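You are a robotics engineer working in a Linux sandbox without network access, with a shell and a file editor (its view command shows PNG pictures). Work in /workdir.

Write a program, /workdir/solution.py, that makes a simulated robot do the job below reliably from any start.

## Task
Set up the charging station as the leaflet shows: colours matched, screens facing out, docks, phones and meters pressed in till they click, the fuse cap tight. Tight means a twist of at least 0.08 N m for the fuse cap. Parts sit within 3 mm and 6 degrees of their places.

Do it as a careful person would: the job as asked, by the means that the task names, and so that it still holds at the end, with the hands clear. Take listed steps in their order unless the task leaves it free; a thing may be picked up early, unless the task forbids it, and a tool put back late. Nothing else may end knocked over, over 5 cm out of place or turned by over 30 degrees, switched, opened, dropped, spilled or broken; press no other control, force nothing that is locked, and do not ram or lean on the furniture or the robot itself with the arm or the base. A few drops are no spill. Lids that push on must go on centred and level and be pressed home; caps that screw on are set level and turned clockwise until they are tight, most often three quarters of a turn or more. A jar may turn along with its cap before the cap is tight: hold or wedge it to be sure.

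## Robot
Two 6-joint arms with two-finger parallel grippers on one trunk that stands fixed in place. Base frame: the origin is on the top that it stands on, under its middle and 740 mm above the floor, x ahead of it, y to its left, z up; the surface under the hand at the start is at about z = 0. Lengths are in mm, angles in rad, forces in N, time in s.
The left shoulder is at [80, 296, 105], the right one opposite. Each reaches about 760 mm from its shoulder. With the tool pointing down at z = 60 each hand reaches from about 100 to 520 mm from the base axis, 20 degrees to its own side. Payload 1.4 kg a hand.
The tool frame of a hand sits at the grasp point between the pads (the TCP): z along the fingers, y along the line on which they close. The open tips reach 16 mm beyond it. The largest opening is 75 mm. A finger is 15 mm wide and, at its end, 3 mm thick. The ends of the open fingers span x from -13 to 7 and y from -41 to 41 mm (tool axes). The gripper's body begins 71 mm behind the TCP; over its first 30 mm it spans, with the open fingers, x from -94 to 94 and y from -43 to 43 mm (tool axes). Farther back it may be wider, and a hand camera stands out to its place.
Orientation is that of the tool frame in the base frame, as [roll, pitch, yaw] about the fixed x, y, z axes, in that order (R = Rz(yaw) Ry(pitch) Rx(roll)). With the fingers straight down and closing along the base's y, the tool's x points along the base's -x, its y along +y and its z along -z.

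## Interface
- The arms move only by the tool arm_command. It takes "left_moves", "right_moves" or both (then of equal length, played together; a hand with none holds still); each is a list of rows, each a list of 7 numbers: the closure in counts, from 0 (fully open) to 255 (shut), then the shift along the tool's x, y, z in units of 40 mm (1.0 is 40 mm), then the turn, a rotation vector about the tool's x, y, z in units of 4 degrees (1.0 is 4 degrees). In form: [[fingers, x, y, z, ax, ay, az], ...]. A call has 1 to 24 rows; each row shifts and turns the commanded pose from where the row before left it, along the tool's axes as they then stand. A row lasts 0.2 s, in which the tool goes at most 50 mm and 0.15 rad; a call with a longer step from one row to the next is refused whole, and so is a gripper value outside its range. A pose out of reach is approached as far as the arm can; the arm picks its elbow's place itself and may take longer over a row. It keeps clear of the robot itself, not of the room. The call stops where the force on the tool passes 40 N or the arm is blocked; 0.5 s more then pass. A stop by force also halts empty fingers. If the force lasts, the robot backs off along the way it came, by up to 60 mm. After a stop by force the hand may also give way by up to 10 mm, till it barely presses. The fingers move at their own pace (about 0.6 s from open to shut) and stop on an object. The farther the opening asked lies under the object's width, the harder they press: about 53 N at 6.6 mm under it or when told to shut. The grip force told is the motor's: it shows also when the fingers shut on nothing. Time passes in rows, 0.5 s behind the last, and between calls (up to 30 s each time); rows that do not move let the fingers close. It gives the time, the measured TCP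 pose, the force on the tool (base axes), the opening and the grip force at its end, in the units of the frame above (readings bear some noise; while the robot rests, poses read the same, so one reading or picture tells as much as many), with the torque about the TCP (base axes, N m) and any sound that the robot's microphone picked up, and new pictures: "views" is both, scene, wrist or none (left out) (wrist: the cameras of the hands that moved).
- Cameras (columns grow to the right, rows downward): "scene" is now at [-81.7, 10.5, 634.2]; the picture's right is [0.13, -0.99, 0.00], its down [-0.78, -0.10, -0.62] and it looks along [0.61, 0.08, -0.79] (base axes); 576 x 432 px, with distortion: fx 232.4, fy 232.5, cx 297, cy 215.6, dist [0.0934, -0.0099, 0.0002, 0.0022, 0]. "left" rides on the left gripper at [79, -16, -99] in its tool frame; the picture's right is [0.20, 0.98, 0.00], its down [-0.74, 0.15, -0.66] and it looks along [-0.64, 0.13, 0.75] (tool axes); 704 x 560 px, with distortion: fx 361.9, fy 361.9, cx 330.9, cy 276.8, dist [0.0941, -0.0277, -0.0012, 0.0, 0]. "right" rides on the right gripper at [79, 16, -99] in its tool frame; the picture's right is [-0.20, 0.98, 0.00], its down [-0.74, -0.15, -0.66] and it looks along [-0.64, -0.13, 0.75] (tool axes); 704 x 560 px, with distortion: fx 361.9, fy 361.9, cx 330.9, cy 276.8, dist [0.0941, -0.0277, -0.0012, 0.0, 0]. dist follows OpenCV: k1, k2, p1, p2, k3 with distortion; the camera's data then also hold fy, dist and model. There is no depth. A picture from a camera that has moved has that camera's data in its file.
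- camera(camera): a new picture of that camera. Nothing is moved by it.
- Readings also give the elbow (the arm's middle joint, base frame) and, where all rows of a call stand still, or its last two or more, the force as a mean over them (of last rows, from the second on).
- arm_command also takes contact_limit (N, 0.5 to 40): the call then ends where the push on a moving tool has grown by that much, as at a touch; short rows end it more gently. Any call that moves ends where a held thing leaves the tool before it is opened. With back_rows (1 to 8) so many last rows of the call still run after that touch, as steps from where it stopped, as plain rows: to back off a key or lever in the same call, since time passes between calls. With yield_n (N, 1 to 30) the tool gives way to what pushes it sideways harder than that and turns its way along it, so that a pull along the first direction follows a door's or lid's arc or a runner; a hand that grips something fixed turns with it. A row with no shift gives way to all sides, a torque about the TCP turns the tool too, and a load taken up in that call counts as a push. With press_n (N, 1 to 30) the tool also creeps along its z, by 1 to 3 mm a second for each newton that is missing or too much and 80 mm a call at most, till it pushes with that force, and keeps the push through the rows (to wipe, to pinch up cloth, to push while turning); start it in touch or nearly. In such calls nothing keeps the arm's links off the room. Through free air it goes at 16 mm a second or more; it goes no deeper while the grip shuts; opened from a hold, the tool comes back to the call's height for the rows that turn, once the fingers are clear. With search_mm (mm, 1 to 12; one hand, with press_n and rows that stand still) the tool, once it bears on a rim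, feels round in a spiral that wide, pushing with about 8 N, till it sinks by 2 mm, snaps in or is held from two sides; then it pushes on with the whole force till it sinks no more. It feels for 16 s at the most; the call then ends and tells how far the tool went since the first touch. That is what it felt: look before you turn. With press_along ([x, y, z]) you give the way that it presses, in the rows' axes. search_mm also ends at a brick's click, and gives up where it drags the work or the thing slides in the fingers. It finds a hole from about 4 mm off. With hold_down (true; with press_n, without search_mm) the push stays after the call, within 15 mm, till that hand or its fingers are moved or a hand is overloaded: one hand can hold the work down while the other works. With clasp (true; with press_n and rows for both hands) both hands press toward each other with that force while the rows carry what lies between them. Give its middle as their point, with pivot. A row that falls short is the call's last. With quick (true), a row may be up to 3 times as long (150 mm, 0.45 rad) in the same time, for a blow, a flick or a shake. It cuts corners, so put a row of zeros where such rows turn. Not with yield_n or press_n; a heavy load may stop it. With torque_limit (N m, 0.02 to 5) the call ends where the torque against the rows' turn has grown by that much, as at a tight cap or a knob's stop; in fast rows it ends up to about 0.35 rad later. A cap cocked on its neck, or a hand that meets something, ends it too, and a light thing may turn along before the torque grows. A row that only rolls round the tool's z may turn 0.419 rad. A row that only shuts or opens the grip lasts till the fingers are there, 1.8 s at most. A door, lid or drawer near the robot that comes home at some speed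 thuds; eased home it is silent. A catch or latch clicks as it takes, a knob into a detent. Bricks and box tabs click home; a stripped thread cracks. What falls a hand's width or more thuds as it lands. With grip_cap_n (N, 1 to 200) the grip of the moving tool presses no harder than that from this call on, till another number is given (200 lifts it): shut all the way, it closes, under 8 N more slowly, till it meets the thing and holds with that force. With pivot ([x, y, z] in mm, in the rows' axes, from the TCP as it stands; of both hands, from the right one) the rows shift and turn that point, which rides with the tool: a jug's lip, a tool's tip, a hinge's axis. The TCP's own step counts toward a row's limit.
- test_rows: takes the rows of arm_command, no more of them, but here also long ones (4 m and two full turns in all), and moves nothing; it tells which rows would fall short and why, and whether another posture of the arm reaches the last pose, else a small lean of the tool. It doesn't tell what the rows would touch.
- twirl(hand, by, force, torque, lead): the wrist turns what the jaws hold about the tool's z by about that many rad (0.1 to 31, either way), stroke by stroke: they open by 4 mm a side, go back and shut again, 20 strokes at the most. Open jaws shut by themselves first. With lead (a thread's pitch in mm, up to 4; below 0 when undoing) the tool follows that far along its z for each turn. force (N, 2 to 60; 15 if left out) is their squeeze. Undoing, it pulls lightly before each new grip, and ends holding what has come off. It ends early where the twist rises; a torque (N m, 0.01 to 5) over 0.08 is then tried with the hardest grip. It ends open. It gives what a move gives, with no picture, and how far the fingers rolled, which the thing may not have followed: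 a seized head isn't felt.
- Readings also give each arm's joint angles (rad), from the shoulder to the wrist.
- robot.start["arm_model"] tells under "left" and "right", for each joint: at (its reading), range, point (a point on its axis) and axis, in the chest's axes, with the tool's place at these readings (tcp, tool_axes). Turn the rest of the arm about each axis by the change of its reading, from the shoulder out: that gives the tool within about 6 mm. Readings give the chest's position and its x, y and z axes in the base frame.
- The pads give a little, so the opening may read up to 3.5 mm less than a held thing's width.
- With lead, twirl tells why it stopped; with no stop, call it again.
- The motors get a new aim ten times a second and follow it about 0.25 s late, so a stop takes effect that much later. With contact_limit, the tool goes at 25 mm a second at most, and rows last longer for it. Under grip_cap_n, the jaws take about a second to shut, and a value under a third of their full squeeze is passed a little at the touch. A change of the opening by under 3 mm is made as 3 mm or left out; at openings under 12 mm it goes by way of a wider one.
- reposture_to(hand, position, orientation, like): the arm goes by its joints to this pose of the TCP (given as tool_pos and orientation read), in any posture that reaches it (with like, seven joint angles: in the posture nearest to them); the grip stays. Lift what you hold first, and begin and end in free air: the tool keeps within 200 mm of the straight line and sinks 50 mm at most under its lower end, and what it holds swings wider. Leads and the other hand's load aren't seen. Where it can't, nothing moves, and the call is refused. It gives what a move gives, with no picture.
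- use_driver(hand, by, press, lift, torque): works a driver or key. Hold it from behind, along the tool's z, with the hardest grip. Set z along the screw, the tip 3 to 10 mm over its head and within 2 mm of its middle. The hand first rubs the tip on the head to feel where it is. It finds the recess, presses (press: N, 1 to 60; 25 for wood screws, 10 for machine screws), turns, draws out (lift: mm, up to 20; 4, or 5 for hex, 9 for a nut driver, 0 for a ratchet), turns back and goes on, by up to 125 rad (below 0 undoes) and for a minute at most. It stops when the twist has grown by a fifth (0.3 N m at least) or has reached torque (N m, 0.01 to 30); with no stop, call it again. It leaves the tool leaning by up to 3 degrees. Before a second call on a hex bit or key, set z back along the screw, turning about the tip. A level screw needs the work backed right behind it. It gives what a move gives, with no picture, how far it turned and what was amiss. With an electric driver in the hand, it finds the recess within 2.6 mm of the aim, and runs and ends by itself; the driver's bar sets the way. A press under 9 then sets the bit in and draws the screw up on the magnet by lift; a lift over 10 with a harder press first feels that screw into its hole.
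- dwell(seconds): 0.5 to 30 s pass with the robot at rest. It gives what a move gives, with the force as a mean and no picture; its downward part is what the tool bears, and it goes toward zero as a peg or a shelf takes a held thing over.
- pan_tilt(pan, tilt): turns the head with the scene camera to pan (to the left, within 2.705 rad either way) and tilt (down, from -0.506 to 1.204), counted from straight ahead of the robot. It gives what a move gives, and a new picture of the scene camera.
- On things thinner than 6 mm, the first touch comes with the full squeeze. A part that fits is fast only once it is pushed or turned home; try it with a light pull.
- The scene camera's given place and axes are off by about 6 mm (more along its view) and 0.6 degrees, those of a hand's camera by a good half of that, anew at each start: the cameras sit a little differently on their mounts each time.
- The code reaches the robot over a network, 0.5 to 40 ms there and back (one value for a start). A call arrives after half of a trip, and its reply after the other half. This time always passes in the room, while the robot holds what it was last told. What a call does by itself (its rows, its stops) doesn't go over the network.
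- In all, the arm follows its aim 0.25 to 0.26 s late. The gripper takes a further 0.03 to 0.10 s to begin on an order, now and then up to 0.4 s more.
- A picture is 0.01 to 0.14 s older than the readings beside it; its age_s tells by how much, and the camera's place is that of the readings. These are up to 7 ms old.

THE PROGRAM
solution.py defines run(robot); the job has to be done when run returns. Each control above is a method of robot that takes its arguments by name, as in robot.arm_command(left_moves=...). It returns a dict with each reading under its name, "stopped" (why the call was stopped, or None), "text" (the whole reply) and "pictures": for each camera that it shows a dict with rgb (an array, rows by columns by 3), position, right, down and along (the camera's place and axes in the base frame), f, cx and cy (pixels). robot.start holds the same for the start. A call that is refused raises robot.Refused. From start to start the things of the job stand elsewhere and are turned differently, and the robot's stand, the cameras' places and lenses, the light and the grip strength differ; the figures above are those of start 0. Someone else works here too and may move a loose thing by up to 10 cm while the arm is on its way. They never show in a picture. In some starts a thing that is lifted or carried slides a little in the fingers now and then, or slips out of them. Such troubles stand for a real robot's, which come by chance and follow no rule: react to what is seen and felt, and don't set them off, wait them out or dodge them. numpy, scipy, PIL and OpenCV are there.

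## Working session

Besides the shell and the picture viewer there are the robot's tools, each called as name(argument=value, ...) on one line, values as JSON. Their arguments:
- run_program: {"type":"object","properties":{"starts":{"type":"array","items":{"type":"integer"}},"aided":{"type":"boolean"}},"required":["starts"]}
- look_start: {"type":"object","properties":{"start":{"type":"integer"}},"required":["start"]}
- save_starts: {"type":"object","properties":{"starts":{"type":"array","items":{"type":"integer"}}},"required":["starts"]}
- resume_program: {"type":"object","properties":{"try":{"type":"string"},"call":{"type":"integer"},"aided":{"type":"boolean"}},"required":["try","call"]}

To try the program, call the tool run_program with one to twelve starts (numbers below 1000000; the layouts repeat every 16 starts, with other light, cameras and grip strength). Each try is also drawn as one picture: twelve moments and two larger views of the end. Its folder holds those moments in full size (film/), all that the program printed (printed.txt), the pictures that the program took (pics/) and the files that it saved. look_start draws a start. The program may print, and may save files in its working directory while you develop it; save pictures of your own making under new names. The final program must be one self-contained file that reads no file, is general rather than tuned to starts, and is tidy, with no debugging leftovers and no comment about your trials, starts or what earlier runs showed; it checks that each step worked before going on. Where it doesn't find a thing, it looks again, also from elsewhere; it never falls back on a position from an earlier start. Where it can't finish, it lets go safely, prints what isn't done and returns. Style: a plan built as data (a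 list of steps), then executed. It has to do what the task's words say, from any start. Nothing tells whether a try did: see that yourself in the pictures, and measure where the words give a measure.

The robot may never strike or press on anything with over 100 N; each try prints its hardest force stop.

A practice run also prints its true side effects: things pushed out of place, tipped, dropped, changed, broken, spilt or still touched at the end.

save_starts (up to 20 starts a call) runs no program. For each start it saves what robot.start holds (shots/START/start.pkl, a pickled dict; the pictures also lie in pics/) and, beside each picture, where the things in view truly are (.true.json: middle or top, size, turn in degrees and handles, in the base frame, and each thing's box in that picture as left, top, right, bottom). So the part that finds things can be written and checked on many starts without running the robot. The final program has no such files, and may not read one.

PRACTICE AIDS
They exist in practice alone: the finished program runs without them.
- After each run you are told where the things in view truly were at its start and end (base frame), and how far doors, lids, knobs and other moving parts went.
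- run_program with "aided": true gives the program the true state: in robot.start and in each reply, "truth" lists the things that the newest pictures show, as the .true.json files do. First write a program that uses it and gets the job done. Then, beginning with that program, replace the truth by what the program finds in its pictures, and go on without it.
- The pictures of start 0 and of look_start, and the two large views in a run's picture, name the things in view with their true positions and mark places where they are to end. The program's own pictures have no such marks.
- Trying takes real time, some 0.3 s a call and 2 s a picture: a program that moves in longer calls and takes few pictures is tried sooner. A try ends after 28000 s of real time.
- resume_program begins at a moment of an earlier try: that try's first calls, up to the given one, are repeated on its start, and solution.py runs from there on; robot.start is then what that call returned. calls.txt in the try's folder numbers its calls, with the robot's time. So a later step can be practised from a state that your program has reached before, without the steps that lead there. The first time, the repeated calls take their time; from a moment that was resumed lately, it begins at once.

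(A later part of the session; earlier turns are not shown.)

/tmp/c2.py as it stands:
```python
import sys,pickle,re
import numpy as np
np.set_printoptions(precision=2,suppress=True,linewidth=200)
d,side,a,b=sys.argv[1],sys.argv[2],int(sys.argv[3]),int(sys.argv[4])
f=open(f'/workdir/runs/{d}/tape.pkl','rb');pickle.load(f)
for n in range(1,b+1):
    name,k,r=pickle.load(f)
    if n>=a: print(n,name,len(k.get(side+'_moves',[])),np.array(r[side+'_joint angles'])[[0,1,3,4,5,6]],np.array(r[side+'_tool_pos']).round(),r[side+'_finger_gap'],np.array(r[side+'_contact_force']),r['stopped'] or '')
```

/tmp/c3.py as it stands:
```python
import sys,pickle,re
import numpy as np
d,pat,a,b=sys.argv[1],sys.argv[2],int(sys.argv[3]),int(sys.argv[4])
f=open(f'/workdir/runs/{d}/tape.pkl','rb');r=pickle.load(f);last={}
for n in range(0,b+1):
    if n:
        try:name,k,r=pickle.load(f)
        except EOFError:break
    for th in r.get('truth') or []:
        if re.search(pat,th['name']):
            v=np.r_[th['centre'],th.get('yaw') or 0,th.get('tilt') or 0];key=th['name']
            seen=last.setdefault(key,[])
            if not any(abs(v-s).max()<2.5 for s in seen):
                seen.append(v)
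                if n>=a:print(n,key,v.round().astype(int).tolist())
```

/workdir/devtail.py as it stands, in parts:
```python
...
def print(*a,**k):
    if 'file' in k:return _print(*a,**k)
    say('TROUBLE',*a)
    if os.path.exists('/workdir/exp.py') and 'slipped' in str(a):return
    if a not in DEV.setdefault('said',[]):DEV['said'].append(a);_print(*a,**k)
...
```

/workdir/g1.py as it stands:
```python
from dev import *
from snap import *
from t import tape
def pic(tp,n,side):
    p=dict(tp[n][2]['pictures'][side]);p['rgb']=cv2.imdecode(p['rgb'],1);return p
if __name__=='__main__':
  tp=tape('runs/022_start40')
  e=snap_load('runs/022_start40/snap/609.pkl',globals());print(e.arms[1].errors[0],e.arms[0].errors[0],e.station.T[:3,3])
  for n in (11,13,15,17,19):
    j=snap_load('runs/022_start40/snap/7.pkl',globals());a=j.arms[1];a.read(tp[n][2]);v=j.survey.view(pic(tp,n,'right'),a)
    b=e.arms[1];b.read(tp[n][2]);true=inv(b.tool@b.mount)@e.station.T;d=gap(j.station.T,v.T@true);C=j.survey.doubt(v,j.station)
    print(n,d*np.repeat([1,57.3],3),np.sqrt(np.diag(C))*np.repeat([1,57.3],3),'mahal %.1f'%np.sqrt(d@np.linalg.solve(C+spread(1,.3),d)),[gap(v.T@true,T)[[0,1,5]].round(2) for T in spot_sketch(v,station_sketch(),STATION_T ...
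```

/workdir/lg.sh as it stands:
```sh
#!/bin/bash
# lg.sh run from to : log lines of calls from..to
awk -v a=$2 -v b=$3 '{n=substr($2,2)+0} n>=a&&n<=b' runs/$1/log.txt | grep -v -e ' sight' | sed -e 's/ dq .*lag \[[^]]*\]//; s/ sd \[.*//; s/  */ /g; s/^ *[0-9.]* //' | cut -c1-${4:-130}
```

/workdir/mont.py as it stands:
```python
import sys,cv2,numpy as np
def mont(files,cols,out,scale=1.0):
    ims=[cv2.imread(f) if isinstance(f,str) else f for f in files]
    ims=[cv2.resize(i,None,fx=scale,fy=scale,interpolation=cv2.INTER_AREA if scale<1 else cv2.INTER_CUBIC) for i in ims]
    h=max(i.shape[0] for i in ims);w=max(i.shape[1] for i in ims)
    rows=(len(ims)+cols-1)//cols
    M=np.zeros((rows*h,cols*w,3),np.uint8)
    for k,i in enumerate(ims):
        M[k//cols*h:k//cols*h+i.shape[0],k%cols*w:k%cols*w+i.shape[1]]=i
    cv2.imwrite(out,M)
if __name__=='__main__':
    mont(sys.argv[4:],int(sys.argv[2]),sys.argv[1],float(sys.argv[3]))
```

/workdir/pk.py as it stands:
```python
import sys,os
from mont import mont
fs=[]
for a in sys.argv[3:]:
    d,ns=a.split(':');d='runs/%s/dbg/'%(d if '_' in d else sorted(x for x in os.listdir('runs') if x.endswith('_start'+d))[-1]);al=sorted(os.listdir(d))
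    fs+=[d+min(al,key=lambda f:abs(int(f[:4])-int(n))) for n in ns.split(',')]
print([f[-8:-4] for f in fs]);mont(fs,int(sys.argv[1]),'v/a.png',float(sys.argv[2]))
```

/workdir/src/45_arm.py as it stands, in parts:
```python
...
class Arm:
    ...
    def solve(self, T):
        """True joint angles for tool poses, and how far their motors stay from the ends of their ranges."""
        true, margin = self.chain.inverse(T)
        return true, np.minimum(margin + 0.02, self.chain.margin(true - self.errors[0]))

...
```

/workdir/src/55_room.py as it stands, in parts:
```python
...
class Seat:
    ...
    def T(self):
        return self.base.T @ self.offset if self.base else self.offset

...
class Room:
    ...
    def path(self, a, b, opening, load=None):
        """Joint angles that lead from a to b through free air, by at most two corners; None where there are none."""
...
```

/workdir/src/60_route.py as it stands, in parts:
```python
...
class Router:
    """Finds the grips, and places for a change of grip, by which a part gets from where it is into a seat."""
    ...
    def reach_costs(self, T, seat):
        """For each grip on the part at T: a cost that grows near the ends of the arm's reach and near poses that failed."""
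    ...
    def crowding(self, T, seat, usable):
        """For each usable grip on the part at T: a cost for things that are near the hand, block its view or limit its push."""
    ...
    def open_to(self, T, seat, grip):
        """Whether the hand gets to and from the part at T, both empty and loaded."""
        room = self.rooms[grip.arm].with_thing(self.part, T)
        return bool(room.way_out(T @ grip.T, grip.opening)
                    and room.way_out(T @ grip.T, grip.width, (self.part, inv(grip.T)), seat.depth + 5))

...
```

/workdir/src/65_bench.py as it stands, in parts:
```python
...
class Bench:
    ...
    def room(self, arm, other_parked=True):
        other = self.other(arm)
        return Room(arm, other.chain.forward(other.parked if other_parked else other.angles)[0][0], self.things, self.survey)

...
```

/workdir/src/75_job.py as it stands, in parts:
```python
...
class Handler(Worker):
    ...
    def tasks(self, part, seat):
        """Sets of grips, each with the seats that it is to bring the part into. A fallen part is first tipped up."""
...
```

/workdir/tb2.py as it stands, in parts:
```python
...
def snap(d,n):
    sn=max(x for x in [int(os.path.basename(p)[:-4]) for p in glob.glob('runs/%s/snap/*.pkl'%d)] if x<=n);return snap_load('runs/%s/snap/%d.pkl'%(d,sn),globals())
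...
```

View /workdir/v/a.png

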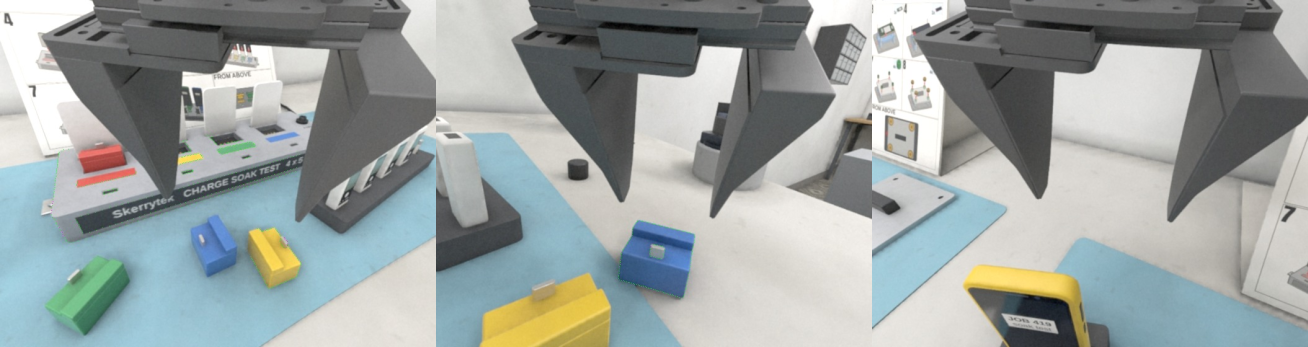

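```bash
cd /workdir && cat > /tmp/d7.py <<'E'
import sys;sys.path.insert(0,'/workdir')
from tb2 import *
for d,n,bay in (('030_start67',284,'blue'),('030_start67',298,'blue')):
    j=snap(d,n);part=j.docks[bay];rooms={a:j.room(a) for a in j.arms}
    for grips,goals in j.tasks(part,j.seats['dock',bay]):
        r=Router(part,grips,goals,rooms,j.setbacks);c=r.reach_costs(part.T,part.seat);c2=r.crowding(part.T,part.seat,np.isfinite(c))
        g=r.reach_costs(goals[0].T,goals[0]);g2=r.crowding(goals[0].T,goals[0],np.isfinite(g))
        for k in np.flatnonzero(np.isfinite(c+g2)):print(grips[k].arm.side,'t%.0f'%np.degrees(np.arccos(-grips[k].T[2,2])),grips[k].cost.__round__(2),c[k].round(2),c2[k].round(2),g[k].round(2),g2[k].round(2),r.open_to(part.T,part.seat,grips[k]),r.open_to(goals[0].T,goals[0],grips[k]),grips[k].arm.solve(part.T@grips[k].T)[1].round(3),grips[k].arm.solve(part.T@grips[k].T)[0].round(2))
    print()
E
python /tmp/d7.py; ./lg.sh 030_start68 161 180 110 | grep -v -e 'fit station'; echo; ./lg.sh 030_start68 15 30 110 | grep -v -e 'fit station'
```

```text
left t28 0.03 0.32 0.16 0.12 1.14 False True [0.14] [[1.22 0.06 2.15 1.09 2.06 1.94]]
left t32 0.0 0.54 0.16 0.08 0.58 False True [0.07] [[1.26 0.09 2.13 1.13 2.12 2.01]]
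left t20 1.33 0.0 0.17 0.41 0.91 True False [0.64] [[ 1.03 -0.21  2.39  0.6   1.64  0.12]]
left t24 1.2 0.01 0.18 0.26 0.95 True False [0.58] [[ 1.04 -0.28  2.46  0.53  1.66  0.12]]
left t28 1.13 0.01 0.19 0.17 0.92 True False [0.51] [[ 1.05 -0.34  2.52  0.46  1.67  0.12]]
left t32 1.1 0.02 0.19 0.12 0.92 True False [0.45] [[ 1.05 -0.41  2.59  0.39  1.68  0.12]]
right t28 0.03 0.01 inf 0.06 1.13 False True [0.54] [[1.33 0.33 1.84 0.56 1.89 0.58]]
right t32 0.0 0.01 inf 0.04 0.58 False True [0.57] [[1.35 0.29 1.92 0.46 1.93 0.58]]
right t12 1.74 0.04 0.13 0.44 0.85 True False [0.39] [[ 1.27  0.56  1.46  0.99  1.43 -0.98]]
right t16 1.51 0.04 0.15 0.29 0.88 True False [0.41] [[ 1.24  0.52  1.52  0.94  1.37 -0.99]]
right t20 1.33 0.03 0.16 0.2 0.92 True False [0.43] [[ 1.22  0.49  1.57  0.89  1.3  -1.01]]
right t24 1.2 0.03 0.88 0.15 0.96 True False [0.45] [[ 1.19  0.46  1.63  0.83  1.24 -1.03]]
right t28 1.13 0.02 inf 0.11 0.92 False False [0.47] [[ 1.16  0.43  1.67  0.78  1.17 -1.04]]
right t32 1.1 0.02 inf 0.08 0.92 False False [0.49] [[ 1.14  0.41  1.72  0.73  1.1  -1.06]]
right t36 1.13 0.02 inf 0.07 0.92 False False [0.51] [[ 1.11  0.39  1.77  0.68  1.03 -1.07]]
right t40 1.2 0.01 inf 0.05 0.92 False False [0.53] [[ 1.08  0.38  1.81  0.63  0.96 -1.08]]
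right t44 1.33 0.01 inf 0.04 0.92 False False [0.54] [[ 1.05  0.37  1.85  0.58  0.89 -1.08]]
right t48 1.51 0.01 inf 0.03 0.92 False False [0.56] [[ 1.02  0.36  1.89  0.52  0.82 -1.09]]

left t28 0.03 0.23 0.15 0.12 1.14 False True [0.18] [[ 1.17 -0.05  2.26  1.08  2.07  1.9 ]]
left t32 0.0 0.4 0.16 0.08 0.58 False True [0.11] [[ 1.22 -0.01  2.24  1.11  2.12  1.97]]
left t20 1.33 0.01 0.17 0.41 0.91 True False [0.57] [[ 0.96 -0.32  2.47  0.63  1.62  0.06]]
left t24 1.2 0.01 0.18 0.26 0.95 True False [0.51] [[ 0.96 -0.39  2.53  0.57  1.63  0.06]]
left t28 1.13 0.02 0.19 0.17 0.92 False False [0.45] [[ 0.97 -0.46  2.59  0.51  1.63  0.06]]
left t32 1.1 0.04 0.25 0.12 0.92 False False [0.39] [[ 0.97 -0.54  2.65  0.45  1.64  0.06]]
right t28 0.03 0.02 inf 0.06 1.13 False True [0.49] [[1.35 0.43 1.7  0.6  1.89 0.59]]
right t32 0.0 0.02 inf 0.04 0.58 False True [0.52] [[1.36 0.39 1.78 0.5  1.94 0.58]]
right t12 1.74 0.08 0.14 0.44 0.85 True False [0.32] [[ 1.29  0.67  1.28  1.06  1.43 -0.96]]
right t16 1.51 0.07 0.15 0.29 0.88 True False [0.34] [[ 1.26  0.63  1.35  1.    1.37 -0.98]]
right t20 1.33 0.05 0.21 0.2 0.92 True False [0.37] [[ 1.24  0.59  1.41  0.93  1.3  -1.  ]]
right t24 1.2 0.04 inf 0.15 0.96 False False [0.39] [[ 1.21  0.56  1.47  0.88  1.24 -1.01]]
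right t28 1.13 0.04 inf 0.11 0.92 False False [0.41] [[ 1.19  0.53  1.53  0.82  1.17 -1.02]]
right t32 1.1 0.03 inf 0.08 0.92 False False [0.44] [[ 1.16  0.51  1.58  0.76  1.11 -1.03]]
right t36 1.13 0.03 inf 0.07 0.92 False False [0.46] [[ 1.14  0.49  1.63  0.7   1.04 -1.04]]
right t40 1.2 0.02 inf 0.05 0.92 False False [0.48] [[ 1.11  0.47  1.68  0.65  0.97 -1.05]]
right t44 1.33 0.02 inf 0.04 0.92 False False [0.49] [[ 1.09  0.46  1.73  0.59  0.9  -1.05]]
right t48 1.51 0.02 inf 0.03 0.92 False False [0.51] [[ 1.06  0.45  1.77  0.53  0.83 -1.05]]

#161 move l 1.0 err [ 0.48 -1.01 -0.17] 
#161 fit red dock ok 63 0.97 [-0.15 0.49 1.16 0.2 -0.38 0.94]
#161 TROUBLE the red dock: no grip was found for the red dock
#161 TROUBLE the red dock: no grip was found for the red dock
#161 STEP the yellow dock
#163 move l 1.0 err [ 0.46 0.17 -1.57] 
#163 fit yellow dock ok 93 0.89 [ 0.23 -0.63 -0.6 -0.32 0.23 -0.28]
#163 ROUTE yellow dock [642.11 381.63 -4.17] 52 [('left', 't44 z25 w28', array([318.15, 94.43])), ('left', 't3
#165 move l 1.0 err [ 2.15 -0.31 0.91] 
#165 fit yellow dock ok 159 0.68 [ 0.99 -1.3 -0.31 -0.07 -0.62 1.19]
#166 move l 0.3 err [ 0.07 -0.93 4.21] 
#166 fit yellow dock ok 148 0.78 [-1.48 0.72 0.02 0.26 0.19 -0.33]
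#167 move l 0.2 err [-0. -0.23 -1.41] 
#168 fingers 0 27.2 50.1
#169 move l 0.15 err [-0.19 0.3 -0.17] 
#169 held True 126 0.85 [-2.27 0.19 0.34 0.16 -0.91 1.9 ]
#170 move l 0.3 err [-1.17 -0.38 -7.39] 
#171 TROUBLE the hand is caught; trying another way
#172 move l 0.3 err [ 0.05 -0.09 -4.27] 
#174 move l 0.7 err [-2.14 1.98 -2.86] 
#174 held True 136 0.85 [-0.62 0.2 0.1 0.1 -0.51 -0.28]
#174 miss [-0.2 2.98 13.09 0.52 -0.16 0.26] depth 0.0 F [-6. -1.9 -1.6]
#175 move l 0.2 err [-0.99 0.8 -1.49] 
#176 move l 0.2 err [ 0. 1.09 -1.13] 
#177 lower [-1.8 0.68 -2.11] F [0. 0.7 0.9]
#179 fingers 39.1 39.0 0.0
#180 move l 0.25 err [ -0.86 -0.52 -14.98] 
#180 fit yellow dock ok 146 0.85 [ 0.11 0.14 -4.44 1. -0.43 -5.43]
#180 ROUTE yellow dock [642.11 382.2 0.83] 47 [('left', 't44 z25 w28', array([192.85, 34.52])), ('left', 't36 

#15 move r 1.0 err [ 3.96 -0.97 3.46] 
#18 move l 1.0 err [-0.15 -1.84 2.4 ] 
#18 fit rest rack NO 39 0.64 [ 0.02 -0. 0.09 -0.01 0. 0.06]
#18 fit back rest ok 142 0.99 [-0.1 -0.04 0.01 -0.04 0.05 -0.15]
#18 fit back rest ok 39 1.00 [ 0.04 0.69 -2.4 -0.05 1.83 -0.17]
#18 fit back rest ok 30 1.00 [ 0.03 0.24 -0.78 -0.36 0.7 -0.01]
#18 fit back rest ok 57 0.86 [ 0.62 -0.38 0.46 -0.05 2.74 0.25]
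#19 move l 0.3 err [ 2.76 -2. 8.55] 
#20 move l 0.2 err [-1. 1.33 1.89] 
#21 move l 0.2 err [ 1.27 -1.45 10.53] 
#23 fingers 61 61.0 0.1
#23 TROUBLE the red bay's back rest: the fingers missed the back rest
#24 move l 0.3 err [-1.52 1. -5.63] 
#27 move l 1.0 err [-0.34 1.37 1.46] 
#29 move r 1.0 err [-4.56 -0.85 0.33] 
#29 fit rest rack ok 113 1.00 [-0.44 -2.4 -0.12 -0.05 -0.43 0.3 ]
#29 fit back rest ok 84 1.00 [-0.84 -0.29 0.31 0.36 -1.45 0.62]
#29 fit back rest ok 81 1.00 [ 0.38 -0.14 1.01 0.1 -0.59 0.29]
#29 fit back rest ok 42 0.83 [ 0.52 -0.06 0.51 -0.25 0.63 -0.47]
#29 fit back rest ok 85 1.00 [-0.87 -0.05 0.3 0.23 -2.23 0.03]
#29 ROUTE back rest [ 435.82 -175.9 8.74] -30 [('left', 't44 z68 w50', array([479.54, 252.38]))]
```

```bash
cd /workdir && grep -n -e TROUBLE -e 'ROUTE back' runs/030_start64/log.txt | sed 's/  */ /g; s/array//g' | cut -c1-150 | head -12
```

```text
27: 37.3 #13 ROUTE back rest [ 364.69 -295.36 7.94] -4 [('right', 't60 z68 w50', ([470.71, 156.51]))]
71: 73.0 #33 ROUTE back rest [ 406.64 -302.11 8. ] -4 [('right', 't44 z68 w50', ([466.89, 74.83]))]
121: 112.2 #54 ROUTE back rest [ 451.24 -304.91 8.12] -4 [('right', 't32 z68 w50', ([466.42, -2.6 ]))]
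170: 150.6 #79 ROUTE back rest [ 496.02 -307.41 7.18] -3 [('right', 't28 z68 w50', ([466.24, -80.39]))]
182: 163.3 #83 TROUBLE the blue bay's back rest: the back rest was not where it had been
183: 163.3 #83 ROUTE back rest [ 495.8 -307.57 7.13] -3 [('right', 't44 z42 w50', ([466.15, -80.44]))]
221: 190.7 #102 TROUBLE the back rest gave way beside its seat; trying another way
249: 211.5 #117 ROUTE back rest [ 495.59 -308.56 7.15] -3 [('right', 't12 z42 w50', ([465.59, -80.59]))]
313: 273.6 #153 TROUBLE the red dock: the red dock slipped out of the hand
536: 501.2 #292 TROUBLE the blue dock: the blue dock slipped out of the hand
637: 617.7 #356 TROUBLE clock 618 calls 356 cpu 80
```

```bash
cd /workdir && python /tmp/c2.py 030_start68 left 17 24; awk '{n=substr($2,2)+0} n>=13&&n<=27' runs/030_start68/log.txt | grep -e ' move l' -e ROUTE | sed 's/  */ /g' | cut -c1-170; python /tmp/c3.py 030_start68 'back rest' 15 30 | tail -8; echo; python /tmp/c2.py 030_start68 left 167 172;  python /tmp/c2.py 030_start68 left 179 180; awk '{n=substr($2,2)+0} n>=169&&n<=172||n==180' runs/030_start68/log.txt | grep -e ' move l' | sed 's/  */ /g' | cut -c1-170
```

```text
17 arm_command 24 [0.95 1.03 0.5  0.82 1.95 0.31] [ 465. -179.  114.] 61.0 [-2.   2.4 -1. ] 
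18 arm_command 1 [0.95 1.03 0.5  0.82 1.95 0.31] [ 465. -180.  115.] 61.0 [-1.7  2.9  0.1] 
19 arm_command 5 [0.93 1.09 0.47 0.81 1.91 0.32] [ 473. -183.   91.] 61.0 [-0.7  1.1  1.1] 
20 arm_command 4 [0.93 1.06 0.57 0.76 1.91 0.31] [ 469. -179.   80.] 61.0 [-1.8  1.1 -0.9] 
21 arm_command 3 [0.93 1.06 0.54 0.77 1.91 0.31] [ 471. -181.   88.] 61.0 [-0.4  0.3  0.3] 
22 reposture_to 0 [0.93 1.06 0.54 0.76 1.91 0.31] [ 471. -182.   88.] 61.0 [ 1.2 -1.8  1.1] 
23 arm_command 1 [0.93 1.06 0.54 0.77 1.91 0.31] [ 471. -182.   88.] 61.0 [ 0.7 -0.7  0.1] 
24 arm_command 5 [0.95 0.96 0.61 0.8  1.92 0.33] [ 453. -174.  115.] 61.0 [ 1.4 -1.  -0.2] 
 37.5 #13 ROUTE back rest [ 473.89 -191.44 7.72] -29 [('left', 't52 z68 w50', array([473.78, 257.82]))]
 49.5 #18 move l 1.0 err [-0.15 -1.84 2.4 ] dq [ 1. 4. -13. 2. -1. 8.] lag [ 5. 26. -4. -17. 12. 3.] 
 51.4 #19 move l 0.3 err [ 2.76 -2. 8.55] dq [ -1. 5. -31. 5. 3. 3.] lag [ -5. 25. 15. -20. -14. 8.] 
 52.8 #20 move l 0.2 err [-1. 1.33 1.89] dq [ -0. -18. 28. -11. -2. 0.] lag [ -1. -12. -13. -4. -9. -11.] 
 54.0 #21 move l 0.2 err [ 1.27 -1.45 10.53] dq [ -0. -12. -7. -3. -1. -0.] lag [-1. 41. -9. 17. 12. 1.] 
 57.2 #24 move l 0.3 err [-1.52 1. -5.63] dq [ 0. -14. 44. -22. -2. 2.] lag [ 6. -16. -28. 36. 13. 8.] 
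 64.0 #27 move l 1.0 err [-0.34 1.37 1.46] dq [-12. -1. -3. -1. -7. -9.] lag [ 6. -3. 16. 14. -4. -2.] 

167 arm_command 3 [-0.26  0.96  0.92  0.81  1.04 -0.72] [618. 384.  16.] 39.0 [-0.3 -0.3  0.4] 
168 arm_command 1 [-0.26  0.96  0.92  0.81  1.04 -0.72] [618. 384.  16.] 27.2 [-0.9 -0.3  2.5] 
169 arm_command 3 [-0.26  0.96  0.88  0.85  1.04 -0.72] [618. 386.  26.] 27.2 [ 0.1 -0.5 -1.6] 
170 arm_command 3 [-0.26  0.97  0.85  0.88  1.04 -0.72] [617. 385.  30.] 27.2 [-1.3 -1.4 -0.5] 
171 reposture_to 0 [-0.26  0.97  0.85  0.89  1.04 -0.72] [616. 385.  30.] 27.2 [-1.1 -0.6 -1.1] 
172 arm_command 3 [-0.26  0.98  0.79  0.93  1.04 -0.72] [616. 385.  38.] 27.2 [-4.9 -1.8 -1.2] 
179 arm_command 1 [-0.27  1.01  0.81  0.91  1.   -0.76] [617. 390.  20.] 39.0 [1.5 0.3 0.3] 
180 arm_command 6 [-0.27  1.06  0.63  1.06  1.   -0.76] [616. 388.  42.] 39.0 [-1.4 -0.7 -1.7] 
 318.4 #169 move l 0.15 err [-0.19 0.3 -0.17] dq [-0. 2. -5. 4. 1. 0.] lag [ 2. -32. -11. 9. -2. -0.] 
 319.7 #170 move l 0.3 err [-1.17 -0.38 -7.39] dq [ 0. 5. 17. -14. -0. 0.] lag [ -0. -5. -32. 27. 1. -0.] 
 321.6 #172 move l 0.3 err [ 0.05 -0.09 -4.27] dq [ 0. 10. -3. -1. 0. 0.] lag [ -1. 19. -13. 14. -0. -0.] 
 330.7 #180 move l 0.25 err [ -0.86 -0.52 -14.98] dq [ 0. 20. 14. -13. -0. 1.] lag [ -2. 9. -30. 26. 1. -2.] 
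```

```bash
cd /workdir && ./lg.sh 030_start64 79 104 110 | grep -v -e 'fit station' | head -50; python pk.py 3 0.62 030_start64:81,83,93,96,99,102
```

```text
#79 move r 0.25 err [0.22 0.19 1.94] 
#79 fit back rest ok 124 0.94 [-0.19 -0.11 0.5 0.03 -0.19 -0.11]
#79 STEP the blue bay's back rest
#79 ROUTE back rest [ 496.02 -307.41 7.18] -3 [('right', 't28 z68 w50', array([466.24, -80.39]))]
#81 move r 1.0 err [-0.19 0.44 -1.63] 
#81 fit rest rack ok 40 0.88 [ 0.71 -1.46 -0.54 0.04 0.13 0.06]
#81 fit back rest NO 123 0.62 [ 0.41 -0.05 0.79 0.23 0.84 0.08]
#81 fit rest rack NO 158 0.13 [ 0.24 -1.78 -0.25 0.15 0.05 -5.82]
#81 fit rest rack NO 82 0.10 [ 4.97 29.29 0.67 -0.34 0.66 16.25]
#81 fit rest rack NO 145 0.03 [ 1.95 -11.84 -0.35 0.04 0.09 -1.81]
#81 fit rest rack NO 118 0.04 [ 2.81 14.58 -1.55 -0.24 -0.02 -1.11]
#83 move r 1.0 err [ 1.99 -0.29 0.83] 
#83 fit rest rack NO 64 0.66 [ 0.88 -0.64 -0.12 -0.19 -0.03 0.18]
#83 fit back rest ok 102 0.83 [ 0.66 -0.34 1.46 0.24 0.91 0.12]
#83 TROUBLE the blue bay's back rest: the back rest was not where it had been
#83 ROUTE back rest [ 495.8 -307.57 7.13] -3 [('right', 't44 z42 w50', array([466.15, -80.44]))]
#85 move r 1.0 err [ 0.62 -0.49 0.01] 
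#85 fit rest rack ok 83 1.00 [-0.71 -0.84 -1.26 -0.3 -0.06 -0.08]
#85 fit back rest ok 141 0.90 [ 0.99 -0.2 0.71 -0.4 0.39 0.17]
#86 move r 0.3 err [0.8 0.15 0.71] 
#86 fit back rest ok 97 0.89 [ 2.05 -0.15 1.28 -0.13 0.68 0.17]
#87 move r 0.2 err [-0.25 -0.17 -0.02] 
#88 fingers 0 49.2 53.2
#89 move r 0.15 err [ 0.99 0.19 -0.53] 
#89 held True 102 0.77 [-1.89 0.28 -4.06 0.24 2.24 -0.06]
#90 move r 0.3 err [ 0.44 0.04 -0.57] 
#92 move r 0.7 err [-0.84 -0.24 0.2 ] 
#92 held True 107 0.70 [-0.45 -0.21 -2.32 -0.45 0.25 0.91]
#92 miss [ 0.22 -0.4 40.59 -0.21 -0.01 0.87] depth 20 F [-1.4 -1.9 -1.4]
#94 move r 0.2 err [-2.51 -1.51 -4.07] 
#95 move r 0.1 err [-1.02 -1.16 -0.17] 
#95 held True 119 0.34 [ 0.85 -0.33 5.65 0.15 0.16 0.07]
#95 miss [-3.26 -1.23 22.74 0.11 2.58 0.3 ] depth 20 F [ 0.4 -0.1 1.6]
#96 move r 0.1 err [-1.32 -1.05 -2. ] 
#96 held False 123 0.37 [ 1.06 0.59 3.95 1.08 0.53 -0.18]
#96 miss [-1.43 -0.89 24.73 -0.22 0.41 0.07] depth 20 F [2.7 1.6 0.4]
#99 lower [ 0.38 -0.02 -3.59] F [-1.1 -0.7 1.6]
#99 held False 109 0.37 [ 0.86 0.19 3. 0.44 -0.36 0.11]
#99 miss [-0.08 0.08 16.78 -0.6 0.8 0.11] depth 20 F [-1.1 -0.7 1.6]
#100 move r 0.1 err [ 9.74 2.76 11.03] 
#101 press 4 [ 9.3 2.71 10.42] F [1.3 1.2 8.4] 
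#102 press 2.0 [ 9.54 2.82 10.73] F [0.7 0.5 4.4] 
#102 held True 55 0.75 [ 1.48 0.11 -0.14 0.71 -1.04 0.04]
#102 miss [11.47 3.43 11.35 1.36 -3.29 -0.4 ] depth 20 F [0.7 0.5 4.4]
#102 TROUBLE the back rest gave way beside its seat; trying another way
#103 move r 0.3 err [-0.42 -0.5 -1.93] 
['0081', '0083', '0092', '0096', '0099', '0102']
```

View /workdir/v/a.png

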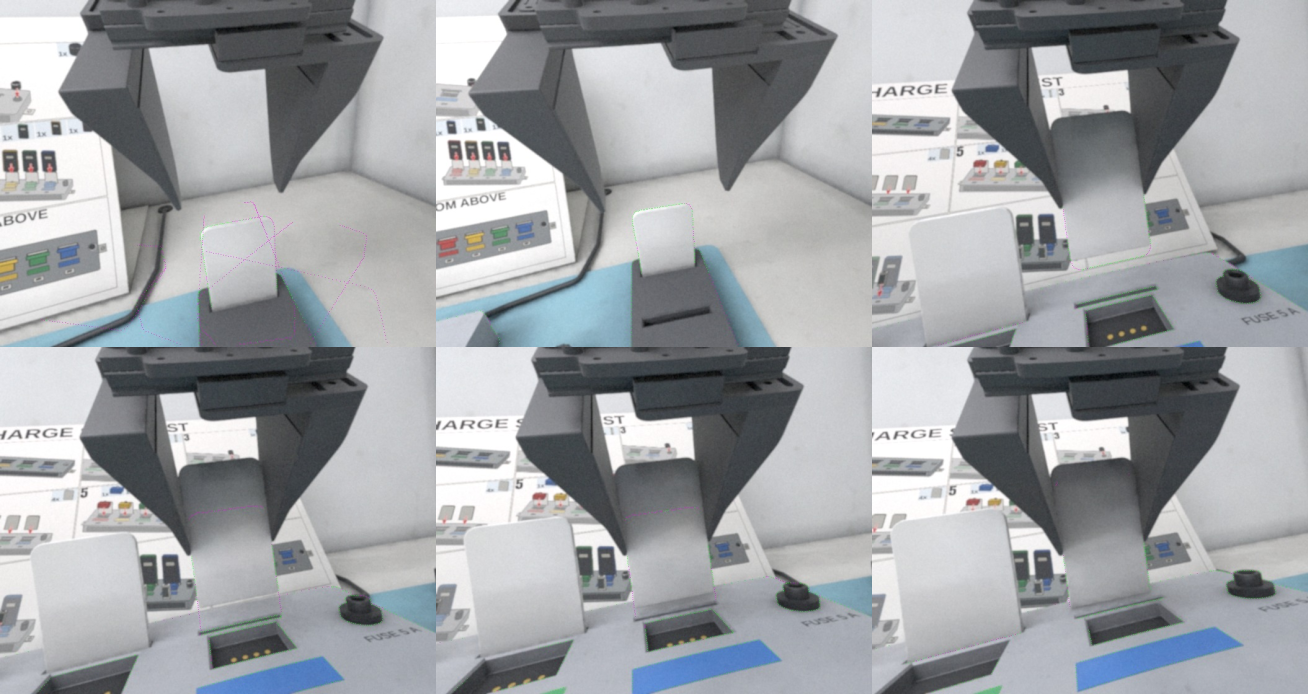

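```bash
cd /workdir && cat runs/02[89]_*/log.txt runs/030_*/log.txt | grep -e 'fit back rest NO' -e 'fit meter NO' -e 'fit fuse NO' -e 'phone NO'| sed 's/.*fit //; s/  */ /g' | awk '{i=1; while($i!="NO")i++; if($(i+1)>=20) print}' | sort | cut -c1-80 | head -50; sed -n 142,266p src/20_fit.py
```

```text
back rest NO 102 0.63 [ 0.19 1.18 0.44 -0.43 0.52 0.73]
back rest NO 107 0.58 [ 0.12 0.94 0.61 -0.22 0.28 0.46]
back rest NO 123 0.62 [ 0.41 -0.05 0.79 0.23 0.84 0.08]
back rest NO 131 0.56 [-0.04 -0.23 -0.01 0.21 -0.04 0.15]
back rest NO 20 0.50 [-1. 0.51 -0.04 -0.5 -0.76 -0.22]
back rest NO 20 0.60 [-0.02 -7.44 -5.81 -1.11 0.49 0.18]
back rest NO 20 0.60 [-0.32 -0.43 0.19 -0. -0.08 -0.03]
back rest NO 22 0.32 [ 0.5 -6.11 -3.34 -0.59 0.01 -0.04]
back rest NO 26 0.42 [ 1.29 -9.51 -2.71 -0.87 -0.25 -0.18]
back rest NO 28 0.61 [ 0.28 0.09 -0.04 -0.02 -0.1 -0.49]
back rest NO 28 0.64 [ 0.76 0.19 -0.08 0.19 -0.47 -0.16]
back rest NO 29 0.62 [-0.02 -0.15 -0.54 0.5 0.3 0.01]
back rest NO 36 0.00 [-0.06 0.16 -0.12 -0.09 -0.16 0.01]
back rest NO 51 0.65 [ 2.01 -7.24 -0.66 -0.88 -0.26 -0.05]
back rest NO 52 0.10 [ 2.29 -2.09 2. -0.16 0.02 0.08]
back rest NO 63 0.63 [ 0.12 -0.64 -0.3 -0.76 0.22 0.66]
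back rest NO 65 0.55 [ 0.02 -1.79 4.51 0.07 0.74 -0.12]
back rest NO 71 0.65 [ 0.36 -0.18 -0.7 -0.97 0.31 -0.04]
back rest NO 72 0.54 [ 0.73 -0.17 -0.26 -0.21 0.9 0.21]
back rest NO 75 0.64 [-0.27 -0.1 -0.45 0.78 0.56 0.07]
back rest NO 77 0.64 [ 0.02 0.45 -0.49 -0.36 0.15 -0.08]
back rest NO 78 0.62 [ 1.33 0.27 -0.05 -0.58 5.53 0.19]
back rest NO 82 0.60 [ 0.57 0.63 -1.48 -0.87 0.04 -0.65]
back rest NO 87 0.60 [ 0.11 0.48 -1.71 -0.09 -0.3 -1.84]
back rest NO 88 0.60 [ 1.13 1.18 -0.91 -0.34 2.09 -0.82]
back rest NO 92 0.58 [ 1.24 1.23 -1.46 -0.28 1.91 -1. ]
back rest NO 92 0.62 [ 1.58 0.87 -1.56 -1.12 1.88 -1.08]
back rest NO 93 0.60 [ 1.48 0.96 -1.04 -0.8 2.1 -0.19]
back rest NO 96 0.62 [ 1.17 0.36 1.02 0.62 -0.61 0.08]
back rest NO 96 0.64 [-0.15 0.03 -0.15 -0.64 0.63 0.74]
blue phone NO 107 0.35 [-2.09 -3.36 -1.29 1.04 -5.61 -0.32]
blue phone NO 403 0.65 [-0.14 0.01 0.63 -0.06 0.84 0.6 ]
green phone NO 394 0.17 [ 0.6 -0.86 -0.86 1.74 0.96 -0.09]
meter NO 134 0.63 [ 0.84 -1.69 0.29 -0.2 0.3 1.52]
meter NO 234 0.38 [-0.3 0.8 -0.3 -0.31 0.68 0.44]
meter NO 240 0.32 [-1.05 2.53 -0.15 -0.61 0.62 -0.65]
meter NO 241 0.27 [-1.14 1.64 -0.08 -1.65 0.51 -0.39]
meter NO 241 0.31 [-1.13 2.55 -0.32 -0.66 0.68 -0.4 ]
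meter NO 242 0.30 [-1.18 2.21 -0.13 -0.74 0.41 -0.35]
meter NO 242 0.32 [-1.1 2.33 0.14 -0.68 0.27 -0.8 ]
meter NO 244 0.30 [-1.37 2.71 0.27 -0.4 0.29 -0.51]
meter NO 245 0.31 [-0.94 2.5 0.26 0.01 -0.05 -0.29]
meter NO 245 0.32 [-1.21 2.55 0.19 -0.43 0.36 0.05]
meter NO 247 0.65 [-0.6 -0.75 1.5 -0.01 -0.04 -3.41]
meter NO 248 0.53 [-0.53 -1.59 -0.57 0.84 0.96 1.09]
meter NO 253 0.30 [-1.22 2.07 0.25 -0.54 0.72 -0.19]
meter NO 254 0.34 [-1. 1.93 -0.03 -0.53 0.8 0.04]
meter NO 257 0.30 [-1.05 1.92 0.25 -0.53 0.65 -0.06]
meter NO 257 0.32 [-1.04 2.06 0.02 -0.59 0.79 0.21]
meter NO 259 0.36 [-0.31 1.06 -0.5 -0.29 0.6 0.48]
    """Points on the lines of a shape that a view should show, and how they move with the shape's pose."""

    def __init__(self, view, shape, T, others, spacing):
        self.view, self.count = view, 0
        to_camera = inv(view.T) @ T
        eye = inv(to_camera)[:3, 3]
        lines = shape.lines(eye)
        if not lines:
            return
        a, b, inward = (np.array([line[k] for line in lines]) for k in range(3))
        pixel = norm((a + b) / 2 - eye) / view.focus[0]
        length = norm(np.cross(b - a, unit(a - eye))) / pixel
        is_mark = np.array([line[4] < 0 for line in lines])
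        counts = np.clip(np.round(length / spacing), length > 1.2, 60).astype(int)
        line = np.repeat(np.arange(len(lines)), counts)
        share = np.concatenate([(np.arange(n) + 0.5) / max(n, 1) for n in counts])
        trim = np.where(is_mark, np.minimum(1.5 / (length + 1e-6), 0.3), 0)[line]
        P = a[line] + (b - a)[line] * (trim + share * (1 - 2 * trim))[:, None]
        out = unit(np.cross((b - a)[line], P - eye))
        out *= -np.sign((out * inward[line]).sum(1))[:, None] * pixel[line, None]
        Q = apply(to_camera, P)
        keep = (Q[:, 2] > 20) & view.holds(view.lens(Q))
        self.total = len(P)
        owner = np.array([item[4] for item in lines])[line]
        tone = np.array([item[3] for item in lines])[line]
        for i, solid in enumerate(shape.solids):
            keep &= (owner == i) | ~solid.hides(eye, P + unit(eye - P) * np.where(owner < 0, 2.5, 0.3)[:, None])
            if solid.tone:
                keep &= (owner == i) | (owner < 0) | (tone != solid.tone) | ~solid.hides(eye, eye + 3 * (P + 1.5 * out - eye))
        keep[keep] = ~view.hidden(apply(T, P[keep]), others)
        self.count = int(keep.sum())
        if not self.count:
            return
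        P, Q, out, self.line, self.tone = P[keep], Q[keep], out[keep], line[keep], tone[keep]
        self.P, self.uv = P, view.lens(Q)
        R = to_camera[:3, :3]
        along = unit(view.lens(Q + 0.1 * unit(b - a)[self.line] @ R.T) - self.uv)
        self.normal = along[:, ::-1] * (1, -1)
        self.normal *= np.sign(((view.lens(Q + out @ R.T) - self.uv) * self.normal).sum(1))[:, None]
        slope = np.stack([((view.lens(Q + 0.01 * R[:, k]) - self.uv) * self.normal).sum(1) for k in range(3)], 1) * 100
        self.J = np.c_[slope, np.cross(P, slope)]
        self.weight = 1 / np.sqrt(np.bincount(self.line)[self.line] * 0.25 + 1)

    def strength(self, reach):
        """How much of the expected edge there is at each whole pixel from -reach to reach outward."""
        s = np.arange(-reach - 1, reach + 2)[None, :, None]
        line = self.uv[:, None] + s * self.normal[:, None]
        along = (self.normal[:, ::-1] * (1, -1))[:, None]
        colours = sum(self.view.sample(line + k * along) for k in (-1, 0, 1)) / 3
        change = colours[:, :-2] - colours[:, 2:]
        rise = np.einsum("nsc,nc->ns", change, np.array([TONES[t] for t in self.tone]))
        rise = np.where(self.tone[:, None] == "any", np.sqrt(change ** 2 @ (0.5, 0.25, 0.25)), np.maximum(rise, 0))
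        return rise / np.sqrt(np.maximum(colours[:, 1:-1].mean(2), 0.03) + 0.1) * self.view.holds(line[:, 1:-1], 0)

    def nearest(self, reach):
        """Offset and trust of the best edge within reach of each point."""
        S = self.strength(reach + 1)
        s = np.arange(-reach, reach + 1)
        peak = (S[:, 1:-1] >= S[:, :-2]) & (S[:, 1:-1] >= S[:, 2:])
        k = (S[:, 1:-1] * peak / (1 + (s / (0.6 * reach)) ** 2)).argmax(1)
        i = np.arange(len(S))
        before, top, after = S[i, k], S[i, k + 1], S[i, k + 2]
        offset = s[k] + np.clip(0.5 * (before - after) / np.minimum(before - 2 * top + after, -1e-6), -0.6, 0.6)
        return offset, peak[i, k] * top ** 2 / (top ** 2 + 0.05 ** 2)


class Fit:
    """The pose of a shape that suits a view best. support is the share of its edges that were found."""

    def __init__(self, view, shape, T, cov, others=(), search=True):
        self.view, self.shape, self.others = view, shape, others
        self.guess, self.prior = T, np.linalg.inv(cov + 1e-10 * np.eye(6))
        self.T, self.cov, self.info = T, cov, np.zeros((6, 6))
        self.count, self.found, self.support, self.seen = 0, 0, 0.0, 0.0
        if search:
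            self.search(cov)
            self.search(cov * 0.15)
        for reach, width in ((4, 1.5), (2, 0.7), (2, 0.45)):
            self.refine(reach, width)

    def search(self, cov):
        """Tries many poses within the doubt and closes in on those that lie on the most edges."""
        edges = Edges(self.view, self.shape, self.T, self.others, 4.0)
        if edges.count < 6:
            return
        root = np.linalg.cholesky(cov + 1e-10 * np.eye(6))
        J = (edges.J @ root).astype(np.float32)
        sway = np.percentile(norm(J), 90)
        reach = int(np.clip(3 * sway + 2, 4, 70))
        S = edges.strength(reach)
        S = (S ** 2 / (S ** 2 + 0.08 ** 2) * edges.weight[:, None] ** 0.5).astype(np.float32)
        start = np.linalg.solve(root, gap(self.guess, self.T))
        rows = (np.arange(edges.count) * (2 * reach + 1))[None]
        chance = np.random.default_rng(0)
        tries = chance.standard_normal((1500, 6)) * chance.uniform(0.3, 1.4, (1500, 1))
        tries[0] = 0
        prior = root.T @ self.prior @ root
        for blur in np.geomspace(max(sway / 3, 0.8), 0.6, 5):
            soft = np.maximum(cv2.GaussianBlur(S, (2 * int(2.5 * blur) + 1, 1), blur) * (1 + blur / 2) ** 0.7, 0.7 * S)
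            soft[:, [0, -1]] = 0
            at = np.clip(np.rint(tries.astype(np.float32) @ J.T) + reach, 0, 2 * reach).astype(int)
            far = ((tries + start) @ prior * (tries + start)).sum(1)
            score = soft.ravel()[rows + at].mean(1) - 0.002 * far
            best = tries[np.argsort(-score)[:20]]
            shape = np.linalg.cholesky(np.linalg.inv(J.T @ J / (edges.count * (0.5 * blur) ** 2) + 4 * np.eye(6)))
            tries = np.r_[best, best[chance.integers(0, 20, 500)] + chance.standard_normal((500, 6)) @ shape.T]
        self.T = self.T @ step(root @ best[0])

    def refine(self, reach, width):
        edges = self.edges = Edges(self.view, self.shape, self.T, self.others, 2.5)
        self.count = edges.count
        if edges.count < 6:
            self.found, self.support = 0, 0.0
            return
        offset, trust = edges.nearest(reach)
        drift, d = gap(self.guess, self.T), np.zeros(6)
        for _ in range(5):
            miss = offset - edges.J @ d
            w = trust * edges.weight ** 2 / (1 + (miss / width) ** 2) ** 2 / 0.3 ** 2
            self.info = edges.J.T @ (w[:, None] * edges.J)
            self.cov = np.linalg.inv(self.info + self.prior)
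            d = self.cov @ (edges.J.T @ (w * offset) - self.prior @ drift)
        self.T = self.T @ step(d)
        self.hits = (abs(offset - edges.J @ d) < 1.0) & (trust > 0.3)
        self.found, self.support, self.seen = self.hits.sum(), self.hits.mean(), edges.count / edges.total
```

```bash
cd /workdir && grep -c 'fit meter NO' runs/02[89]_*/log.txt runs/030_*/log.txt | grep -v ':0'; grep -H 'fit meter NO 2' runs/02[89]_*/log.txt runs/030_*/log.txt | sed 's/  */ /g; s/.log.txt: *[0-9.]*//' | cut -c6-50 | head -24
```

```text
runs/028_start33/log.txt:1
runs/028_start42/log.txt:1
runs/028_start46/log.txt:2
runs/028_start47/log.txt:69
runs/029_start49/log.txt:1
runs/029_start54/log.txt:1
runs/029_start55/log.txt:1
runs/029_start56/log.txt:1
runs/029_start59/log.txt:1
runs/029_start60/log.txt:2
runs/029_start61/log.txt:1
028_start47 #512 fit meter NO 234 0.38 [-0.3 
028_start47 #517 fit meter NO 241 0.31 [-1.13
028_start47 #519 fit meter NO 254 0.34 [-1. 1
028_start47 #520 fit meter NO 266 0.25 [-0.6 
028_start47 #525 fit meter NO 241 0.27 [-1.14
028_start47 #526 fit meter NO 244 0.30 [-1.37
028_start47 #529 fit meter NO 253 0.30 [-1.22
028_start47 #530 fit meter NO 259 0.36 [-0.31
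028_start47 #535 fit meter NO 245 0.31 [-0.94
028_start47 #538 fit meter NO 257 0.30 [-1.05
028_start47 #539 fit meter NO 281 0.25 [-1.05
028_start47 #540 fit meter NO 273 0.29 [-1.05
028_start47 #545 fit meter NO 240 0.32 [-1.05
028_start47 #547 fit meter NO 257 0.32 [-1.04
028_start47 #548 fit meter NO 271 0.29 [-1.5 
028_start47 #553 fit meter NO 245 0.32 [-1.21
028_start47 #557 fit meter NO 261 0.31 [-0.99
028_start47 #558 fit meter NO 274 0.32 [-1.48
028_start47 #563 fit meter NO 242 0.32 [-1.1 
028_start47 #566 fit meter NO 272 0.29 [-1.18
028_start47 #571 fit meter NO 242 0.30 [-1.18
028_start47 #574 fit meter NO 263 0.30 [-1.27
028_start47 #575 fit meter NO 274 0.36 [-1.43
028_start47 #579 fit meter NO 248 0.53 [-0.53
```

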